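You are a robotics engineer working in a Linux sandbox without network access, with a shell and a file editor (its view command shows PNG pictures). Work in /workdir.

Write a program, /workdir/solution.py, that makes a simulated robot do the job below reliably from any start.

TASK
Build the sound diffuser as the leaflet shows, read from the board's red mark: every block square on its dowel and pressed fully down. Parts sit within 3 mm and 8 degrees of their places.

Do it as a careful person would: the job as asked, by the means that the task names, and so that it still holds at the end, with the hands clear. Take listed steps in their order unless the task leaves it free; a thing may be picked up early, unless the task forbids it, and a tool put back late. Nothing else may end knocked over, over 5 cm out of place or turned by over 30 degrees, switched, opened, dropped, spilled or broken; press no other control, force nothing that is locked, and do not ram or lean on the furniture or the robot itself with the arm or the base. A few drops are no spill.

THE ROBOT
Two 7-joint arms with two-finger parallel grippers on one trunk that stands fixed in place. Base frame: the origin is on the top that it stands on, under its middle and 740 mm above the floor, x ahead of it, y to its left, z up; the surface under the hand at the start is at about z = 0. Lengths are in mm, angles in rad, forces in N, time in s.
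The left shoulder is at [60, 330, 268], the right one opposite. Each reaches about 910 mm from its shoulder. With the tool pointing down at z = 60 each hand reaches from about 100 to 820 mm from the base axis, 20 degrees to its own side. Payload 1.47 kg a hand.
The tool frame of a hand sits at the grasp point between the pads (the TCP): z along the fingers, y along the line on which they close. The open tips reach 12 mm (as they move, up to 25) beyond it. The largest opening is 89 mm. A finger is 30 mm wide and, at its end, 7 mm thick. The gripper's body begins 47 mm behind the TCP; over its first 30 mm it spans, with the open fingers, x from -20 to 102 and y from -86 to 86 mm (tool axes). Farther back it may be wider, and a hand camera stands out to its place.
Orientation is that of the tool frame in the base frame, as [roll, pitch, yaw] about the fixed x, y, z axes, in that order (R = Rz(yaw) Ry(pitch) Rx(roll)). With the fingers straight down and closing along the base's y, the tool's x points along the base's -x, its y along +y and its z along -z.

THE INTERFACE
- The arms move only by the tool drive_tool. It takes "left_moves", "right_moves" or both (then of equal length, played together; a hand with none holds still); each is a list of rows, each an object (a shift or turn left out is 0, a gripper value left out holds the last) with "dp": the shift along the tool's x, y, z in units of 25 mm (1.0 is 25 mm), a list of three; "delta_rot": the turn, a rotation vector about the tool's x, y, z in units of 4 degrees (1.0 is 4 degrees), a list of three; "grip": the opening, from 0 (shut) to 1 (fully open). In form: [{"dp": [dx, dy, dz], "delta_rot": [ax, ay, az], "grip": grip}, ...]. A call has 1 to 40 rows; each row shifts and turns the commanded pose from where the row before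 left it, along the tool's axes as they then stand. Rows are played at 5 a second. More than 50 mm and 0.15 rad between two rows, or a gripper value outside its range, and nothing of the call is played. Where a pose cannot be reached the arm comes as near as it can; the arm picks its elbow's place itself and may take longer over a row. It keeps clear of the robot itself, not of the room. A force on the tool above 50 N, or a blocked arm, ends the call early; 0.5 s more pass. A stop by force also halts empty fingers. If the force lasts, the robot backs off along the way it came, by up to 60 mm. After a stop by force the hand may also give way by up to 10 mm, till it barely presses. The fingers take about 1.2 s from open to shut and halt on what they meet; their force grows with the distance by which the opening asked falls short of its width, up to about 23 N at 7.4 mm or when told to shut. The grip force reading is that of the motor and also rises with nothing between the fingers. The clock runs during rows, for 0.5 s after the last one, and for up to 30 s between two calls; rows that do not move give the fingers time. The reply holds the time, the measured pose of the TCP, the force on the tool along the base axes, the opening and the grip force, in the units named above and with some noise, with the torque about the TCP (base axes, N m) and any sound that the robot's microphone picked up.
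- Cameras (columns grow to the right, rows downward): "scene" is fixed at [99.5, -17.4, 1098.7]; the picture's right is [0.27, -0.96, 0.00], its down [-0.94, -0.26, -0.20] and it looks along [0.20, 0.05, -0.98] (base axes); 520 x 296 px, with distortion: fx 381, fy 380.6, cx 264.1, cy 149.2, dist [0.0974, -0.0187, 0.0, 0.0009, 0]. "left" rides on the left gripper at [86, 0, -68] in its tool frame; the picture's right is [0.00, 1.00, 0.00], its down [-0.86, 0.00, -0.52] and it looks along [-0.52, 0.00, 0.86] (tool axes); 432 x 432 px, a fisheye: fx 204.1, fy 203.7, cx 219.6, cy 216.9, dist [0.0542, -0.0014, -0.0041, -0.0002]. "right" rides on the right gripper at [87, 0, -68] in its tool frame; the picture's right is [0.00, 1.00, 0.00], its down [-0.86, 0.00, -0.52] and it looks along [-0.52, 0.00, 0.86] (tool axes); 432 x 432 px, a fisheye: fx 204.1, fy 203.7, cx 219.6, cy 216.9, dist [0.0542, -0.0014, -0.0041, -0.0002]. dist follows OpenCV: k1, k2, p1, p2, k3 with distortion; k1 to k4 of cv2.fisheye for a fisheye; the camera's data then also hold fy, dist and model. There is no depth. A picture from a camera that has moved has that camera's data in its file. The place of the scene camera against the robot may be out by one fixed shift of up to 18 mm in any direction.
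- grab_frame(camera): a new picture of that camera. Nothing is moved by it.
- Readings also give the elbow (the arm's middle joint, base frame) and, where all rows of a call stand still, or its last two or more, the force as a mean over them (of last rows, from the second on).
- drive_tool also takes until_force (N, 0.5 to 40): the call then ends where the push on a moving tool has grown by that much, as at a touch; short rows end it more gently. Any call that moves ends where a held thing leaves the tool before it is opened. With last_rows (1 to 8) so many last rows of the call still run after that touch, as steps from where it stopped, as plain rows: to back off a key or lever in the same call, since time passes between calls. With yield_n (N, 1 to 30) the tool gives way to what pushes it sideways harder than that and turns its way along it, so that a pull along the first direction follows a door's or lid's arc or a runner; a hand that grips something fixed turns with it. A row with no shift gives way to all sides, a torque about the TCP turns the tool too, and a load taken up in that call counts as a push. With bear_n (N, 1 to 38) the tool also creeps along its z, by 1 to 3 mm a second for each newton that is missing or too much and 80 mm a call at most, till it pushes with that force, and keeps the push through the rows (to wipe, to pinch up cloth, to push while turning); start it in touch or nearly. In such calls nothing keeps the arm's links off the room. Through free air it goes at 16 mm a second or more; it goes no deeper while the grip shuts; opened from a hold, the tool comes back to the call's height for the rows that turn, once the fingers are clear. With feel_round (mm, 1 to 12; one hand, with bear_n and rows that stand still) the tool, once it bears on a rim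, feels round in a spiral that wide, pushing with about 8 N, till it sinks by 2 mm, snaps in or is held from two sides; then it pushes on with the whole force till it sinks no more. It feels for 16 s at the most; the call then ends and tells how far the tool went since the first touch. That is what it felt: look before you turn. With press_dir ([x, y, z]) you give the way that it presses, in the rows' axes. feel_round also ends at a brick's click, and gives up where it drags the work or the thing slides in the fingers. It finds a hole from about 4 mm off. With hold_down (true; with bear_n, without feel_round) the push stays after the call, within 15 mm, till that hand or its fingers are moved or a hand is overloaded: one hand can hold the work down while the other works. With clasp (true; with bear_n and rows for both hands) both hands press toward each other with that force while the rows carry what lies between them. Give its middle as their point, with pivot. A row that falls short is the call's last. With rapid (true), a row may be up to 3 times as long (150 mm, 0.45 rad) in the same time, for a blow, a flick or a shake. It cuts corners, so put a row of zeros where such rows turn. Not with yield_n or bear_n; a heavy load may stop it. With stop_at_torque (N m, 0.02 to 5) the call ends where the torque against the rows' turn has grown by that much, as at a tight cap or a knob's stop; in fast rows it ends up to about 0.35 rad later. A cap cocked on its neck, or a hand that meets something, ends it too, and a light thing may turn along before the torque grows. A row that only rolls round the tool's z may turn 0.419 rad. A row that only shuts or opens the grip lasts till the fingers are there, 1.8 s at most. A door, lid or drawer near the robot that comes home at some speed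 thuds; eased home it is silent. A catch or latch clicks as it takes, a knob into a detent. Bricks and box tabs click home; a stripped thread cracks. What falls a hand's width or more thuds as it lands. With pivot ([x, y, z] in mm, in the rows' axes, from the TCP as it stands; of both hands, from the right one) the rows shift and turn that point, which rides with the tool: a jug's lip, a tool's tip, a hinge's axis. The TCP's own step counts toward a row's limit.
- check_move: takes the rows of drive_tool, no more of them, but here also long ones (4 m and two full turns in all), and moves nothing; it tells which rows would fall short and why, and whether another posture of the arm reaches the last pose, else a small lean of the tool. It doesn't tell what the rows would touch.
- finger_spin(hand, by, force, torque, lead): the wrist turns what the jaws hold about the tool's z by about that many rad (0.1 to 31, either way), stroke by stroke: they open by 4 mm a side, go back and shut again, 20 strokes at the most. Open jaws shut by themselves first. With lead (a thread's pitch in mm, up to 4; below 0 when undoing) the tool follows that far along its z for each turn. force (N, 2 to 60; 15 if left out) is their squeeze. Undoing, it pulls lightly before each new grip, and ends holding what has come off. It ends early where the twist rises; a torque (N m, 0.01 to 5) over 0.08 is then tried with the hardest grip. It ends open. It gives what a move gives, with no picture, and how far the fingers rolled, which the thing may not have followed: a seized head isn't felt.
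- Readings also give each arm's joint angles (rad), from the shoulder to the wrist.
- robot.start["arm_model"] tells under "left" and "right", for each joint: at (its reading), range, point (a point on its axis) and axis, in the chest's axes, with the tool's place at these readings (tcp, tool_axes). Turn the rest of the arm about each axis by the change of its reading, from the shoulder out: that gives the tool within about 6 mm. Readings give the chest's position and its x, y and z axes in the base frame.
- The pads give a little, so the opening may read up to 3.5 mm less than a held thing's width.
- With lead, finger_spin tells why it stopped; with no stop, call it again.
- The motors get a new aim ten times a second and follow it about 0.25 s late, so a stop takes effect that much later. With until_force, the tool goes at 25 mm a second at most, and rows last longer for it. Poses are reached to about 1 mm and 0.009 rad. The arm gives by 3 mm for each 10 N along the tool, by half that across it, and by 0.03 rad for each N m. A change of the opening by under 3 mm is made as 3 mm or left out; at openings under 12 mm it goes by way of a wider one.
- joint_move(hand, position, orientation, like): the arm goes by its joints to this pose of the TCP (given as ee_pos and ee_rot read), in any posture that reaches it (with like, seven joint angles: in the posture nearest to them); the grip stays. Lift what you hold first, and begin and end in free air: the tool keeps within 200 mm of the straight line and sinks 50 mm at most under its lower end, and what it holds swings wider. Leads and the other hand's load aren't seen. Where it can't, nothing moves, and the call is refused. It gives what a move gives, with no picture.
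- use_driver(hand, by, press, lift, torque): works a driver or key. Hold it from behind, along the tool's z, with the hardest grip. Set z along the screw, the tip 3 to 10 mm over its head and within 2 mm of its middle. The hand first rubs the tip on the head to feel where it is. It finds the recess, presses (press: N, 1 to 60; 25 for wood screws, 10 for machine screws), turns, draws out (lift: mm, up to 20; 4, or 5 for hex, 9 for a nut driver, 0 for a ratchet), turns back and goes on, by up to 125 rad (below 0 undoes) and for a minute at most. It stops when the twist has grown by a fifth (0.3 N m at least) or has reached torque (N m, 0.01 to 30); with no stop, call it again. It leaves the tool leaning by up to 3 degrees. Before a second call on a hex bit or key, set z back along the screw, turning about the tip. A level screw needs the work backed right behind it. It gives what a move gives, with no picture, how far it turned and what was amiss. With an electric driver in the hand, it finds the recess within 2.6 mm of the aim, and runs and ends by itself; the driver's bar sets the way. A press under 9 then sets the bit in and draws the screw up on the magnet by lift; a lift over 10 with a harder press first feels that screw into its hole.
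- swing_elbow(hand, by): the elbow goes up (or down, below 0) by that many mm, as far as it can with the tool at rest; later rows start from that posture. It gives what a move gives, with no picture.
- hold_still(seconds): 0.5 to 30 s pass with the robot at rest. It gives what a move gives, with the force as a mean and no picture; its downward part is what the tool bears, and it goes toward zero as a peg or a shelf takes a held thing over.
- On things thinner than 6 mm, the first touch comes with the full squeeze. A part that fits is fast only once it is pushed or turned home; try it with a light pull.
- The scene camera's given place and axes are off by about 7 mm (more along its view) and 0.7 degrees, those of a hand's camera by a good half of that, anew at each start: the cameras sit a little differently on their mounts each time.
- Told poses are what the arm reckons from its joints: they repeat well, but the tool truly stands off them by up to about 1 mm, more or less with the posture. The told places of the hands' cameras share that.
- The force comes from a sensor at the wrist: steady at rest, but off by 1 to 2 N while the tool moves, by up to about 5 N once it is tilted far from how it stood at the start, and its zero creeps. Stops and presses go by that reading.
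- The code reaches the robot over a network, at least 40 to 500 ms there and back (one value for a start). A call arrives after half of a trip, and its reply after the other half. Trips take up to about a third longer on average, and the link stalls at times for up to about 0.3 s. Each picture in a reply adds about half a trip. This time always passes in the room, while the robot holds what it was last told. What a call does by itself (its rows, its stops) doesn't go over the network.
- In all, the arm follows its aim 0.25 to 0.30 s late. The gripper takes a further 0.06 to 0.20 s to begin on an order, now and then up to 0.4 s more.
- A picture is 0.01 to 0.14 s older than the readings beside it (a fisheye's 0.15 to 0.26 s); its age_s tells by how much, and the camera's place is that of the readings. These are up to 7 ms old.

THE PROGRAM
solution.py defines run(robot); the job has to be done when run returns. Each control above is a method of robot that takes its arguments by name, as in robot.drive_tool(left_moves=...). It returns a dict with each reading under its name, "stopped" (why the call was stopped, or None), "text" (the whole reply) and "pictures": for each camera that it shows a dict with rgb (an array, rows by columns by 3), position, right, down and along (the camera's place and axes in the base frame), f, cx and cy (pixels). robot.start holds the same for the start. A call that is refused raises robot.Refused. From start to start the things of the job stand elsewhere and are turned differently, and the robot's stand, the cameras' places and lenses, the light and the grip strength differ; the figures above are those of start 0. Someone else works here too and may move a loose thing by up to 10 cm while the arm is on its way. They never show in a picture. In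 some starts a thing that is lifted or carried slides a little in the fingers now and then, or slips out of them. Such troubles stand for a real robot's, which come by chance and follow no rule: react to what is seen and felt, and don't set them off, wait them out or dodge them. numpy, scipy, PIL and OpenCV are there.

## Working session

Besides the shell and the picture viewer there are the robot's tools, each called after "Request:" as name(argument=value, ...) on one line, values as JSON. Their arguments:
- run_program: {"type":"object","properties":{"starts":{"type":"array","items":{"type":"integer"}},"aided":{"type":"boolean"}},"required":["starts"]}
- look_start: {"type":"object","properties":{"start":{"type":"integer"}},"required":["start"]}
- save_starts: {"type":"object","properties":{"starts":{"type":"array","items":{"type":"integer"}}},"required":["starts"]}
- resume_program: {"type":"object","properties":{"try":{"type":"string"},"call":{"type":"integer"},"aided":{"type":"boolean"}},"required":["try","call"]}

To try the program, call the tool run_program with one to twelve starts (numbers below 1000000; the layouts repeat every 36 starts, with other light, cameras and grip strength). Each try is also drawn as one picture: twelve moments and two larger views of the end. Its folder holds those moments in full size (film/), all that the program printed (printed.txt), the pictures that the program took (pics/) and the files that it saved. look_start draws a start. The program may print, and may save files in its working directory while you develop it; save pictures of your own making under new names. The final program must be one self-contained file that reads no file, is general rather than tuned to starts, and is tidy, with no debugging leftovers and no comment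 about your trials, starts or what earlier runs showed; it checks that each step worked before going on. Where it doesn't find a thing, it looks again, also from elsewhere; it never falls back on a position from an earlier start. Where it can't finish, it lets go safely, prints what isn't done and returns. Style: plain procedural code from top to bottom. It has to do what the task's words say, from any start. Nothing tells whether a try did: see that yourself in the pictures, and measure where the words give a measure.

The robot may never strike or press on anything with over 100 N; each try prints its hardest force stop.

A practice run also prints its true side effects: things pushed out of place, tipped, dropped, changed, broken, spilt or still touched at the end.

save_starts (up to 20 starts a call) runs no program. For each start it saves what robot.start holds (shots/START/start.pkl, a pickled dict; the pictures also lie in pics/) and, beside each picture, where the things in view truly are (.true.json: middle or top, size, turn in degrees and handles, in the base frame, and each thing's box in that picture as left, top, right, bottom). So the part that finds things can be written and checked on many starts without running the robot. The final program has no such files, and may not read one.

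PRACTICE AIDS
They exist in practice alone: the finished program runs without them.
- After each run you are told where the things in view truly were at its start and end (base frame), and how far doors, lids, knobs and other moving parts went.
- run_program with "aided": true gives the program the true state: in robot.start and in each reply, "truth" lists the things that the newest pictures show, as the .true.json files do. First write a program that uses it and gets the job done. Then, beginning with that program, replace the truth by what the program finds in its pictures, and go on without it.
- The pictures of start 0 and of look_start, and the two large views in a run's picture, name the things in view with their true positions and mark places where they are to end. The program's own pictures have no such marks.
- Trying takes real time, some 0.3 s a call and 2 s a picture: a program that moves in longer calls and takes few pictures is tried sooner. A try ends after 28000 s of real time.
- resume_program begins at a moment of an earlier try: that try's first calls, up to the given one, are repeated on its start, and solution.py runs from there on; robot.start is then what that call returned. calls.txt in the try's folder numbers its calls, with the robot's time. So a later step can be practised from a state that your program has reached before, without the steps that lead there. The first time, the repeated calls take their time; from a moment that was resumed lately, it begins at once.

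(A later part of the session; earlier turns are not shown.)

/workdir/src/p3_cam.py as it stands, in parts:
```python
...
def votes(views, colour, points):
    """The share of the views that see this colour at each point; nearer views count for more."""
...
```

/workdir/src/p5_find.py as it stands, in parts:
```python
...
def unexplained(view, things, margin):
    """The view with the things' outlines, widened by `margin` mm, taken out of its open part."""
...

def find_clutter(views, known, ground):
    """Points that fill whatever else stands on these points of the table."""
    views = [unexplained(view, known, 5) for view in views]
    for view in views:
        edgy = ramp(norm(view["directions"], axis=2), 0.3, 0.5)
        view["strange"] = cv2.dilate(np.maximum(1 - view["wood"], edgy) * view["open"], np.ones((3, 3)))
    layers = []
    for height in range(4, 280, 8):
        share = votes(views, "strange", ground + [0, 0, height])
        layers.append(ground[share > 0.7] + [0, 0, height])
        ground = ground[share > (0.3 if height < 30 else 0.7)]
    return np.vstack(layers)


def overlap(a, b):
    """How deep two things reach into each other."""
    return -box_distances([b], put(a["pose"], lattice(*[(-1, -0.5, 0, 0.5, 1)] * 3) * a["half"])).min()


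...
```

```bash
cd /workdir && cat dev/ld.py dev/f3.py dev/pl1.py dev/survey_tail.py dev/exp_head.py; cat dev/m.py
```

```text
import pickle,glob,time,json,os,sys
def load(*parts):
    return ''.join(open(glob.glob(f'/workdir/src/p{p}_*.py')[0]).read() for p in parts)
def logs():
    out={}
    for f in sorted(glob.glob('/workdir/runs/00[89]_*/log.pkl')+glob.glob('/workdir/runs/01[01]_*/log.pkl')):
        out[int(f.split('start')[1].split('/')[0])]=f
    return dict(sorted(out.items()))
def true_things(s,log=()):
    T=[]
    L=[t for c in ['scene','left','right'] for t in json.load(open(f'/workdir/shots/{s%36}/pics/000_{c}.true.json'))['things']]+[t for l in log for t in (l[3] or [])]
    for t in L:
        if not any(u['name']==t['name'] and abs(u['centre'][0]-t['centre'][0])+abs(u['centre'][1]-t['centre'][1])<5 for u in T): T.append(t)
    return T
DRAW='''
np.set_printoptions(precision=2,suppress=True,linewidth=200)
def body_of(r):
    return np.vstack([s for h in HANDS for s in arm_shapes(h,r[h+'_joint angles'])+[moved(told_pose(r,h),gripper_shape(r[h+'_opening']))]])
def views_of(log):
    cams={h:dict(mount=MOUNT,zoom=1.) for h in HANDS}
    return cams,[make_view(cams[h],p,told_pose(r,h),body_of(r)) for h,p,r,*_ in log]
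def draw(v,things,k=2):
    im=v['lens']['rgb'][...,::-1].copy(); im[...,0][v['open']<.5]=160
    im=cv2.resize(im,None,fx=k,fy=k,interpolation=cv2.INTER_CUBIC)
    for t in things:
        P,n,o,c=measure_edges(v,t,things,2)
        for u,oo,cc in zip((project(v,P)+.5)*k-.5,o,c):
            cv2.circle(im,(int(u[0]*8),int(u[1]*8)),5,(0,255,0) if abs(oo)<1 and cc>4 else (255,0,255),-1,cv2.LINE_AA,3)
    return im
def tile(ims,cols,name='a'):
    ims=list(ims)
    while len(ims)%cols: ims.append(ims[0]*0)
    cv2.imwrite('/workdir/v/%s.png'%name,np.vstack([np.hstack(ims[i:i+cols]) for i in range(0,len(ims),cols)]))
'''
from ld import *
exec(load(1,2,3,4,5)+DRAW)
ims=[]; out={}
for s,f in logs().items():
    if sys.argv[1:] and str(s) not in sys.argv[1:]: continue
    log=pickle.load(open(f,'rb')); T=true_things(s,log); t0=time.time()
    cams,V=views_of(log)
    B=find_by_mark(V,new_board(),[]); t1=time.time()
    th=[B]+find_standing(V,'teal',[B],5)
    fit(th,V,th,ON_TABLE,(8,8,5,3,2),list(cams.values()))
    L=find_by_mark(V,new_leaflet(),[])
    th=[B]
    for c in HEIGHTS: th+=find_standing(V,c,th+[L],5)
    fit(th,V,th,ON_TABLE,(3,2,1.5,1.5),list(cams.values())); t2=time.time()
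    pat=read_pattern(V,L,th); e=table_ends(V)
    room=[box(L['pose']@shift(z=-90),212,152,90),box(shift(0,0,40),50,50,40),box(shift(-22,0,100),93,30,15)]
    room+=[box(shift(60,y,8),64,64,8) for y in (-330,330)]; G=TABLE.reshape(-1,3); C=find_clutter(V,th+room,G[(G[:,0]>0)&(G[:,0]<e[0]-20)&(G[:,1]>e[1]+20)&(norm(G-B['pose'][:3,3],axis=1)<700)])
    print(s,likeness(L,L['pose'][None],V),L['pose'][:3,3],round(np.degrees(yaw_of(L['pose']))),pat and ''.join(p[1] if p[0]=='b' else p[0] for p in pat),e,len(C),np.diff([t0,t1,t2,time.time()]).round(1))
    im=np.dstack([votes(V,'wood',TABLE)*120]*3).astype(np.uint8)
    for p in C: im[int((p[0]+60)/4),int((p[1]+1100)/4)]=(0,255-2.5*p[2],255)
    im=np.ascontiguousarray(im[::-1,::-1]); cv2.putText(im,str(s),(400,20),0,.6,(0,255,255),2); ims.append(im)
    out[s]=(th,L,pat,e,C,log[-1][2])
tile(ims,4); pickle.dump(out,open('worlds.pkl','wb'))
from ld import *
exec(load(1,2,3,4,5,6)+DRAW)
for s,(th,L,pat,e,C,r) in pickle.load(open('worlds.pkl','rb')).items():
    if sys.argv[1:] and str(s) not in sys.argv[1:]: continue
    job=dict(board=th[0],blocks=th[1:],fixtures=TRUNK+[box(L['pose']@shift(z=-90),212,152,90)],room=room_boxes(e[0]-5,e[1]+5),clutter=KDTree(C),pattern=pat,reading=dict(r),busy='left')
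    job['rest']={h:rest_posture(job,h) for h in HANDS}; Q=dict(job['rest']); t0=time.time(); print('==',s,Q['right'][0].round(1),Q['left'][0].round(1))
    for c in HEIGHTS:
        for k in range(5):
            best=None
            for b in job['blocks']:
                if b['colour']==c and b['dowel'] is None: best=plan_move(job,b,dowel_goals(job,b),best['cost'] if best else np.inf) or best
            if not best:
                b=[b for b in job['blocks'] if b['colour']==c and b['dowel'] is None][0]; print('  NONE',c,b['pose'][:2,3]); b['dowel']=free_dowels(job,c)[0]; b['pose']=seat(job,b,b['dowel']); continue
            h,b=best['hand'],best['block']
            if h!=job['busy']: Q=dict(job['rest']); job['busy']=h
            r1=plan_route(surroundings(job,h,Q[OTHER[h]]),h,Q[h],best['pick']['empty'],gripper_shape(OPENING))
            r2=plan_route(surroundings(job,h,Q[OTHER[h]],[b]),h,best['pick']['loaded'],best['place']['loaded'],np.vstack([gripper_shape(37),load_shape(b,best['grip'])]))
            if best['cost']>1.5 or not r1 or not r2 or len(r1+r2)>3: print('  ',c,b['pose'][:2,3].round(),best['name'],round(best['cost'],1),best['pick']['empty'],round(awkwardness(best['place']['loaded']),1),r1 and len(r1),r2 and len(r2))
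            b['dowel'],b['pose']=best['place']['dowel'],best['place']['goal']; Q[h]=best['place']['empty']
    print('  t',round(time.time()-t0))
import pickle, time
np.set_printoptions(precision=2, suppress=True, linewidth=200)
def told(r, h):
    T = shift(*r[h + "_ee_pos"]); T[:3, :3] = Rotation.from_euler("xyz", r[h + "_ee_rot"]).as_matrix(); return T
def best(h, T):
    Q = postures(h, T); Q = Q[np.argsort(abs(Q[:, [2, 4]]).sum(1))]
    for q in Q:
        sh = np.vstack(arm_shapes('right', q))
        if (sh[:, 1] - sh[:, 3]).min() > min(-475, -abs(T[1,3]) - 130): return q
def run(robot):
    r = robot.start; log = []; t0 = time.time(); print('t0', t0)
    P = [(320, -340, -135), (440, -330, -60), (440, -170, 60), (260, -110, 150), (380, -280, 150)]
    def jm(h, p):
        T = MIRROR[h] @ pointing_down(p[0], p[1], 320, np.radians(p[2])) @ MIRROR[h]; q = best(h, T)
        try:
            r = robot.joint_move(hand=h, position=T[:3, 3].tolist(), orientation=Rotation.from_matrix(T[:3, :3]).as_euler('xyz').tolist(), like=q.tolist())
        except robot.Refused as e:
            print('REFUSED', h, p, e); return robot.hold_still(seconds=.5)
        if r['stopped']: print(h, p, r['stopped'])
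        return r
    order = {h: P if r[h + '_joint angles'][6] > 0 else P[::-1] for h in HANDS}
    def shot(h, p):
        r = jm(h, p); g = robot.grab_frame(camera=h)
        log.append((h, g['pictures'][h], {k: v for k, v in r.items() if k not in ('pictures', 'truth')}, g.get('truth')))
    shot('left', order['left'][0])
    for p in order['right']: shot('right', p)
    for p in order['left'][1:]: shot('left', p)
    pickle.dump(log, open('log.pkl', 'wb'))
    by = [t['centre'][1] for l in log for t in (l[3]['things'] if isinstance(l[3], dict) and 'things' in l[3] else l[3]) if 'dowel board' in t['name']][0]
    if by < -280: shot('right', (420, -560, -80)); shot('right', (230, -600, -150))
    elif by < -110: shot('right', (420, -450, -80)); shot('right', (270, -490, -150))
    pickle.dump(log, open('log.pkl', 'wb')); print('t1', time.time() - t0)
import numpy as np, time, pickle
from scipy.spatial.transform import Rotation as Rot
np.set_printoptions(precision=2,suppress=True,linewidth=200)
inv=np.linalg.inv
def frame(p=(0,0,0),R=None):
    T=np.eye(4); T[:3,3]=p
    if R is not None: T[:3,:3]=R
    return T
def tool(r,h): return frame(r[h+'_ee_pos'],Rot.from_euler('xyz',r[h+'_ee_rot']).as_matrix())
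PT=np.array([[0,0,0],[0,0,0],[0,0,293],[52.5,0,293],[-25,0,635.5],[-25,0,635.5],[-101,0,732.5]])
AX=np.array([[0,0,1],[0,1,0]]*3+[[0,0,1]],float)
TCP=frame([-101,0,882.3],np.diag([-1.,-1,1]))
def links(h,q):
    s=-1 if h=='left' else 1
    T=frame([60,-330*s,268]); out=[T]
    for i in range(7):
        R=Rot.from_rotvec(AX[i]*q[i]*(s if i%2==0 else 1)).as_matrix()
        T=T@frame(PT[i]-R@PT[i],R); out.append(T)
    return out+[T@TCP]
def down(p,yaw,tilt=0):
    "yaw: direction of tool x (camera side), degrees"
    return frame(p,Rot.from_euler('z',yaw,degrees=True).as_matrix()@np.diag([1.,-1,-1])@Rot.from_euler('y',tilt,degrees=True).as_matrix())
def ik(h,T,q5=0):
    s=-1 if h=='left' else 1
    az=np.arctan2(T[1,3]+330*s,T[0,3]-60); yaw=np.arctan2(T[1,0],T[0,0])
    q=np.array([s*az,0,0,2,q5,1.14*np.cos(q5),(s*(az-yaw)-q5+np.pi)%(2*np.pi)-np.pi])
    for it in range(50):
        L=links(h,q); e=np.r_[(T[:3,3]-L[-1][:3,3])/300,Rot.from_matrix(T[:3,:3]@L[-1][:3,:3].T).as_rotvec()]
        J=[]
        for i in range(7):
            a=L[i][:3,:3]@AX[i]*(s if i%2==0 else 1); p=L[i][:3,:3]@PT[i]+L[i][:3,3]
            J.append(np.r_[np.cross(a,L[-1][:3,3]-p)/300,a]*(i!=(2 if q5==0 else 4)))
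        J=np.array(J).T; dq=J.T@np.linalg.solve(J@J.T+1e-4*np.eye(6),e); q+=dq*min(1,.4/abs(dq).max())
        if abs(e).max()<1e-5: break
    return q
def rows(A,B,step=40,astep=0.12):
    p0,R0,p1,R1=A[:3,3],A[:3,:3],B[:3,3],B[:3,:3]
    rv=Rot.from_matrix(R0.T@R1).as_rotvec()
    n=int(max(1,np.ceil(np.linalg.norm(p1-p0)/step),np.ceil(np.linalg.norm(rv)/astep)))
    out=[]
    for i in range(n):
        R=R0@Rot.from_rotvec(rv*i/n).as_matrix()
        out.append({'dp':(R.T@(p1-p0)/n/25).tolist(),'delta_rot':(rv/n/np.radians(4)).tolist()})
    return out
S={}; log=[]
def rep(tag,h,r,T=None):
    dt=r['clock']-S['r']['clock']; S['r']=r; A=tool(r,h)
    e='' if T is None else f"err {A[:3,3]-T[:3,3]} {np.degrees(Rot.from_matrix(A[:3,:3]@T[:3,:3].T).as_rotvec())}"
    extra=[l for l in r['text'].split('\n') if not l.startswith(('left','right','chest','clock'))]
    print(tag,h,A[:3,3],e,'F',r[h+'_contact_force'],r[h+'_wrist_torque'],'op',r[h+'_opening'],r[h+'_finger_force'],'dt %.1f real %.1f'%(dt,time.time()-S['t']),r['stopped'],extra); S['t']=time.time()
    return r
def go(h,T,step=40,rest=0,**kw):
    r=rep('go',h,S['robot'].drive_tool(**{h+'_moves':rows(S[h],T,step)+[{'dp':[0,0,0]}]*rest},**kw),T)
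    S[h]=tool(r,h) if r['stopped'] else T
    return r
def rel(h,d,step=40,rest=0,**kw): return go(h,frame(d)@S[h],step,rest,**kw)
def jm(h,T,q5=0):
    q=ik(h,T,q5)
    try: r=S['robot'].joint_move(hand=h,position=T[:3,3].tolist(),orientation=Rot.from_matrix(T[:3,:3]).as_euler('xyz').tolist(),like=q.tolist())
    except S['robot'].Refused as e:
        print('REFUSED',T[:3,3],q,e); return None
    S[h]=T; rep('jm',h,r,T); print('    q',q,np.array(r[h+'_joint angles'])-q); return r
def grip(h,g): return rep('grip',h,S['robot'].drive_tool(**{h+'_moves':[{'grip':g}]}))
def still(h,t=.5): return rep('still',h,S['robot'].hold_still(seconds=t))
def grab(c,tag=''):
    r=S['robot'].grab_frame(camera=c); log.append((c,r,S['r'],tag)); S['t']=time.time(); return r
def begin(robot): S.update(robot=robot,r=robot.start,t=time.time())
import cv2,numpy as np,sys,os
# usage: m.py out cols scale files...
out,cols,s=sys.argv[1],int(sys.argv[2]),float(sys.argv[3])
ims=[]
for f in sys.argv[4:]:
    im=cv2.resize(cv2.imread(f),None,fx=s,fy=s,interpolation=cv2.INTER_CUBIC if s>1 else cv2.INTER_AREA)
    cv2.putText(im,os.path.basename(f)[:-4],(3,14),0,0.5,(0,255,255),1); ims.append(im)
H=max(i.shape[0] for i in ims);W=max(i.shape[1] for i in ims)
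ims=[cv2.copyMakeBorder(i,0,H-i.shape[0],0,W-i.shape[1],0) for i in ims]
while len(ims)%cols: ims.append(ims[0]*0)
cv2.imwrite(out,np.vstack([np.hstack(ims[i:i+cols]) for i in range(0,len(ims),cols)]))
```

```bash
cd /workdir && python3 - <<'E'
import re
s=open('src/p5_find.py').read()
old=s[s.index("def find_clutter"):s.index("def overlap")]
new='''def find_clutter(views, known, ground):
    """Points that fill whatever else stands on these points of the table."""
    views = [unexplained(view, known, 5) for view in views]
    for view in views:
        view["strange"] = cv2.dilate((1 - view["wood"]) * view["open"], np.ones((3, 3)))
    layers = []
    for height in range(4, 280, 8):
        share = votes(views, "strange", ground + [0, 0, height])
        layers.append(ground[share > 0.7] + [0, 0, height])
        ground = ground[share > (0.3 if height < 30 else 0.7)]
    return np.vstack(layers)


'''
open('src/p5_find.py','w').write(s.replace(old,new))
E
cd dev && time python3 f3.py | cut -c1-150 && time python3 pl1.py 2>&1 | cut -c1-130 | head -90
```

```text
36 [0.59] [609.99  60.34 135.  ] -90 getrtrgertegegrtrteg (np.float64(748.0), np.float64(-544.0)) 31950 [0.9 2.6 0.2]
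37 [0.54] [ 611.27 -139.62  135.  ] -90 getrtrgertegegrtrteg (np.float64(748.0), np.float64(-744.0)) 35388 [0.8 2.6 0.2]
38 [0.58] [ 611.57 -139.46  135.  ] -90 getrtrgertegegrtrteg (np.float64(748.0), np.float64(-744.0)) 45714 [0.8 2.5 0.2]
39 [0.57] [610.25 -39.76 135.  ] -90 getrtrgertegegrtrteg (np.float64(748.0), np.float64(-644.0)) 39503 [0.8 2.4 0.2]
40 [0.55] [582.56 116.34 135.  ] -96 getrtrgertegegrtrteg (np.float64(748.0), np.float64(-496.0)) 22500 [0.7 2.4 0.2]
41 [0.51] [ 611.51 -340.65  135.  ] -90 getrtrgertegegrtrteg (np.float64(748.0), np.float64(-944.0)) 37828 [0.8 2.4 0.2]
42 [0.54] [ 610.94 -339.64  135.  ] -90 getrtrgertegegrtrteg (np.float64(744.0), np.float64(-944.0)) 33288 [0.8 2.5 0.2]
43 [0.57] [ 560.72 -290.96  135.  ] -90 getrtrgertegegrtrteg (np.float64(696.0), np.float64(-896.0)) 37164 [0.8 2.6 0.2]
44 [0.49] [ 611.34 -339.27  135.  ] -90 getrtrgertegegrtrteg (np.float64(748.0), np.float64(-944.0)) 42435 [0.9 2.7 0.2]
45 [0.59] [597.76  54.15 135.  ] -90 getrtrgertegegrtrteg (np.float64(748.0), np.float64(-544.0)) 20426 [0.8 2.5 0.2]
46 [0.53] [611.05 -40.44 135.  ] -90 getrtrgertegegrtrteg (np.float64(752.0), np.float64(-644.0)) 31194 [0.8 2.5 0.2]
47 [0.53] [611.64  62.43 135.  ] -90 getrtrgertegegrtrteg (np.float64(748.0), np.float64(-544.0)) 28537 [0.8 2.4 0.2]
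48 [0.6] [602.99  57.77 135.  ] -89 getrtrgertegegrtrteg (np.float64(748.0), np.float64(-544.0)) 31608 [0.7 2.6 0.2]
49 [0.59] [610.13  61.98 135.  ] -90 getrtrgertegegrtrteg (np.float64(748.0), np.float64(-544.0)) 26912 [0.9 2.7 0.2]
66 [0.62] [ 609.71 -439.68  135.  ] -90 getrtrgertegegrtrteg (np.float64(748.0), np.float64(-960.0)) 47770 [0.9 2.5 0.2]
== 36 -0.4 -0.8
   beige [ 288. -100.] ('right', 1) 1.5 [ 0.79 -0.43 -0.    2.63 -0.    0.94 -1.24] 0.0 1 1
   beige [438. 353.] ('left', 11) 3.4 [ 0.91 -0.18 -0.85  2.31 -0.3   1.13 -0.57] 0.2 1 1
   beige [167. 303.] ('left', 24) 5.8 [-0.49 -0.87  0.03  2.89  0.29  1.68  0.41] 0.4 1 1
   teal [88. 96.] ('left', 1) 2.0 [ 0.97 -0.91  0.46  2.86  0.39  1.17  2.68] 0.0 1 1
   grey [ 165. -238.] ('right', 8) 3.4 [ 0.25 -1.29  0.56  2.93  0.36  1.58 -1.04] 0.1 1 1
  t 10
== 37 -0.8 -0.8
   beige [467. 113.] ('left', 11) 1.8 [ 0.52  0.19  0.    1.95 -0.08  1.21 -0.32] 0.2 1 1
   beige [ 179. -177.] ('left', 8) 2.2 [ 1.32  0.13 -0.03  2.1   0.22  0.78  2.21] 0.2 1 1
   beige [ 211. -265.] ('right', 8) 3.6 [ 0.94 -1.01 -0.42  2.87 -0.33  1.47  0.16] 0.1 1 1
   beige [ 473. -444.] ('right', 19) 4.1 [-0.51  0.14  0.06  2.02  0.34  1.28  0.73] 0.3 1 1
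   beige [372.  11.] ('right', 11) 6.0 [ 0.89 -0.04 -0.13  2.28  0.24  0.8   1.97] 0.3 1 1
   brown [ 183. -446.] ('right', 11) 1.9 [-0.89 -0.95 -0.01  2.89  0.1   1.38  0.47] 0.1 1 1
   brown [ 108. -184.] ('right', 8) 2.9 [ 0.67 -1.09  0.39  2.9   0.37  1.53  0.08] 0.1 1 1
   grey [186. 204.] ('left', 11) 2.3 [ 0.94 -0.91  0.    2.88 -0.11  1.35 -0.53] 0.2 1 1
  t 13
== 38 -0.8 -0.8
   beige [ 197. -246.] ('right', 3) 4.3 [ 1.39 -0.61 -0.54  2.69  2.79 -1.02 -1.78] 0.0 2 2
   teal [393. 137.] ('right', 9) 2.1 [ 1.04  0.42 -0.01  1.64 -0.22  1.12 -1.29] 0.2 1 1
   teal [ 201. -449.] ('right', 8) 3.2 [-0.07 -1.03 -0.37  2.89 -0.45  1.43 -0.61] 0.1 1 1
   brown [ 120. -232.] ('right', 16) 3.5 [ 0.98 -0.87 -0.01  2.85  0.02  1.59  0.07] 0.2 1 1
   brown [162. 233.] ('left', 0) 4.1 [ 1.48 -0.66 -0.43  2.74  2.84 -1.03 -0.6 ] 0.0 2 2
  t 11
== 39 -0.4 -0.8
   teal [147. 144.] ('right', 3) 1.7 [ 1.39  0.1   0.    2.09 -0.    0.95  2.07] 0.0 2 1
   teal [ 80. 236.] ('left', 27) 5.1 [ 1.45 -0.72  0.02  2.81 -0.03  1.66 -0.06] 0.3 2 1
   grey [182. 380.] ('left', 11) 3.3 [ 0.35 -1.27 -0.47  2.93 -0.44  1.67  0.08] 0.2 1 1
   grey [ 107. -208.] ('right', 16) 3.9 [ 0.93 -0.84 -0.01  2.84  0.13  1.55  0.31] 0.2 1 1
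  t 12
== 40 0.0 -0.8
   beige [470. 416.] ('left', 0) 1.7 [-0.21 -0.1   0.    2.32  0.    0.92 -0.23] 0.0 1 1
   beige [404. -51.] ('right', 9) 2.3 [ 0.84  0.07 -0.07  2.11 -0.19  1.09 -0.86] 0.1 1 1
   beige [218. 283.] ('right', 11) 2.6 [1.22 0.63 0.04 1.33 0.2  1.21 1.41] 0.2 1 1
   beige [ 350. -117.] ('left', 10) 6.1 [ 1.07  0.18 -0.01  2.01 -0.24  0.85 -1.96] 0.3 2 1
   teal [210. 437.] ('left', 8) 1.9 [-0.67 -0.83 -0.02  2.84  0.04  1.34  0.26] 0.2 1 1
   teal [150. 376.] ('left', 16) 4.8 [-0.98 -1.    0.36  2.87  0.23  1.68 -0.21] 0.3 1 1
   brown [161. 173.] ('left', 10) 2.1 [ 1.2  -0.93 -0.    2.89 -0.16  1.32 -0.81] 0.2 1 1
  t 9
== 41 -0.8 -0.8
   beige [ 123. -255.] ('right', 25) 8.3 [ 1.41 -0.83  0.01  2.87 -0.19  1.68 -0.32] 0.5 1 1
   teal [ 159. -435.] ('right', 19) 3.4 [-0.85 -0.72 -0.    2.78  0.02  1.52  0.04] 0.2 1 1
  t 9
== 42 -0.8 -0.8
   beige [ 429. -520.] ('right', 11) 3.3 [-0.55  0.05  0.06  2.12  0.04  1.18  0.16] 0.9 1 1
   teal [ 150. -134.] ('right', 9) 2.7 [ 1.34 -0.89  0.01  2.89 -0.21  1.2  -1.22] 0.5 1 1
   brown [  88. -553.] ('right', 11) 1.9 [-1.34 -0.67  0.    2.75 -0.1   1.24 -0.46] 0.0 1 1
  t 16
== 43 -0.8 -0.8
   beige [ 396. -504.] ('right', 8) 2.4 [-0.43 -0.22  0.06  2.44 -0.24  0.96 -1.31] 0.0 1 1
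   beige [  81. -194.] ('right', 3) 4.6 [ 2.12 -0.67 -0.41  2.75  2.85 -1.04 -0.94] 0.0 2 2
   teal [133. -97.] ('left', 3) 0.4 [ 1.4  -0.05  0.    2.27  0.    0.92  0.88] 0.0 2 2
   brown [  81. -499.] ('right', 11) 1.8 [-1.34 -0.92  0.    2.88 -0.08  1.38 -0.36] 0.0 1 1
  t 11
== 44 -0.8 -0.8
   beige [ 148. -433.] ('right', 3) 3.6 [ 0.71 -1.19 -0.73  2.85  2.46 -1.41 -2.11] 0.0 2 2
   grey [  39. -151.] ('right', 8) 2.0 [ 1.61 -0.85  0.01  2.85  0.06  1.35  0.22] 0.0 1 1
  t 9
== 45 -0.4 -0.8
   beige [107.  12.] ('right', 14) 9.0 [ 1.1  -0.21  0.07  2.43  0.44  1.16 -2.26] 0.5 1 1
   teal [201. 229.] ('right', 8) 2.9 [ 1.26  0.5  -0.01  1.51  0.19  1.25  0.93] 0.2 2 1
   grey [ 163. -173.] ('right', 1) 1.7 [ 0.34 -1.28  0.57  2.94  0.55  1.44 -1.62] 0.0 1 1
   grey [113. 228.] ('left', 19) 3.8 [ 1.1  -0.86  0.    2.85  0.    1.59 -0.  ] 0.2 1 1
  t 8
== 46 -0.4 -0.8
   beige [ 192. -274.] ('right', 3) 4.7 [ 1.12 -0.65 -0.43  2.73  2.84 -1.03 -0.82] 0.0 2 2
   brown [ 144. -199.] ('right', 8) 2.6 [ 0.62 -1.02  0.26  2.9   0.24  1.47  0.06] 0.1 1 1
   grey [ 81. 202.] ('left', 10) 3.2 [ 0.83 -1.35  0.58  2.93  0.4   1.65 -0.91] 0.1 1 1
  t 9
== 47 -0.4 -0.8
   beige [333. 261.] ('right', 0) 2.0 [ 1.14  0.69 -0.    1.23  0.    1.22 -0.18] 0.0 1 1
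   teal [ 259. -381.] ('left', 7) 2.0 [ 1.31  0.88 -0.02  0.96  0.03  1.1  -0.08] 0.2 1 1
   teal [213. 434.] ('left', 8) 2.0 [-0.71 -0.85 -0.01  2.85  0.09  1.33  0.45] 0.2 1 1
   teal [ 86. 416.] ('left', 16) 5.3 [-0.58 -1.2  -0.61  2.88 -0.34  1.78  0.58] 0.2 2 2
   brown [ 51. 207.] ('left', 19) 3.8 [ 1.54 -0.82  0.01  2.83  0.05  1.57  0.09] 0.2 2 1
  t 9
== 48 -0.4 -0.8
   beige [ 523. -210.] ('right', 3) 1.7 [ 0.25  0.09 -0.    2.1   0.    0.95  1.21] 0.0 1 1
   beige [229. 250.] ('left', 10) 5.3 [ 0.96 -0.5  -0.12  2.68  2.82 -0.93  1.5 ] 0.2 2 2
   teal [196. 422.] ('left', 8) 3.3 [-1.17 -1.03  0.39  2.88  0.37  1.49  0.1 ] 0.1 1 1
   teal [ 78. 213.] ('left', 19) 3.9 [ 1.28 -0.86 -0.    2.85  0.06  1.58  0.14] 0.5 1 1
  t 9
== 49 -0.4 -0.8
   beige [189. 486.] ('left', 8) 2.2 [-0.72 -0.82  0.01  2.84 -0.15  1.27 -0.72] 0.2 1 1
   beige [ 173. -191.] ('right', 3) 5.1 [ 2.61 -1.24 -0.91  2.75  2.3  -1.49  0.22] 0.0 3 3
   teal [270. 357.] ('left', 0) 1.9 [ 0.41 -1.07 -0.5   2.91 -0.45  1.28  1.17] 0.0 1 1
   brown [181. 287.] ('left', 16) 3.5 [ 0.16 -0.82 -0.01  2.83  0.09  1.56  0.22] 0.2 1 1
   grey [148. 189.] ('left', 11) 2.0 [ 1.04 -0.92  0.01  2.87 -0.02  1.39 -0.13] 0.2 1 1
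   grey [ 239. -344.] ('left', 6) 2.1 [ 1.24  0.72  0.04  1.23  0.12  1.04 -0.73] 0.2 1 1
  t 12
real	0m55.553s
user	0m56.155s
sys	0m0.700s

real	2m42.589s
user	2m42.534s
sys	0m0.056s
```

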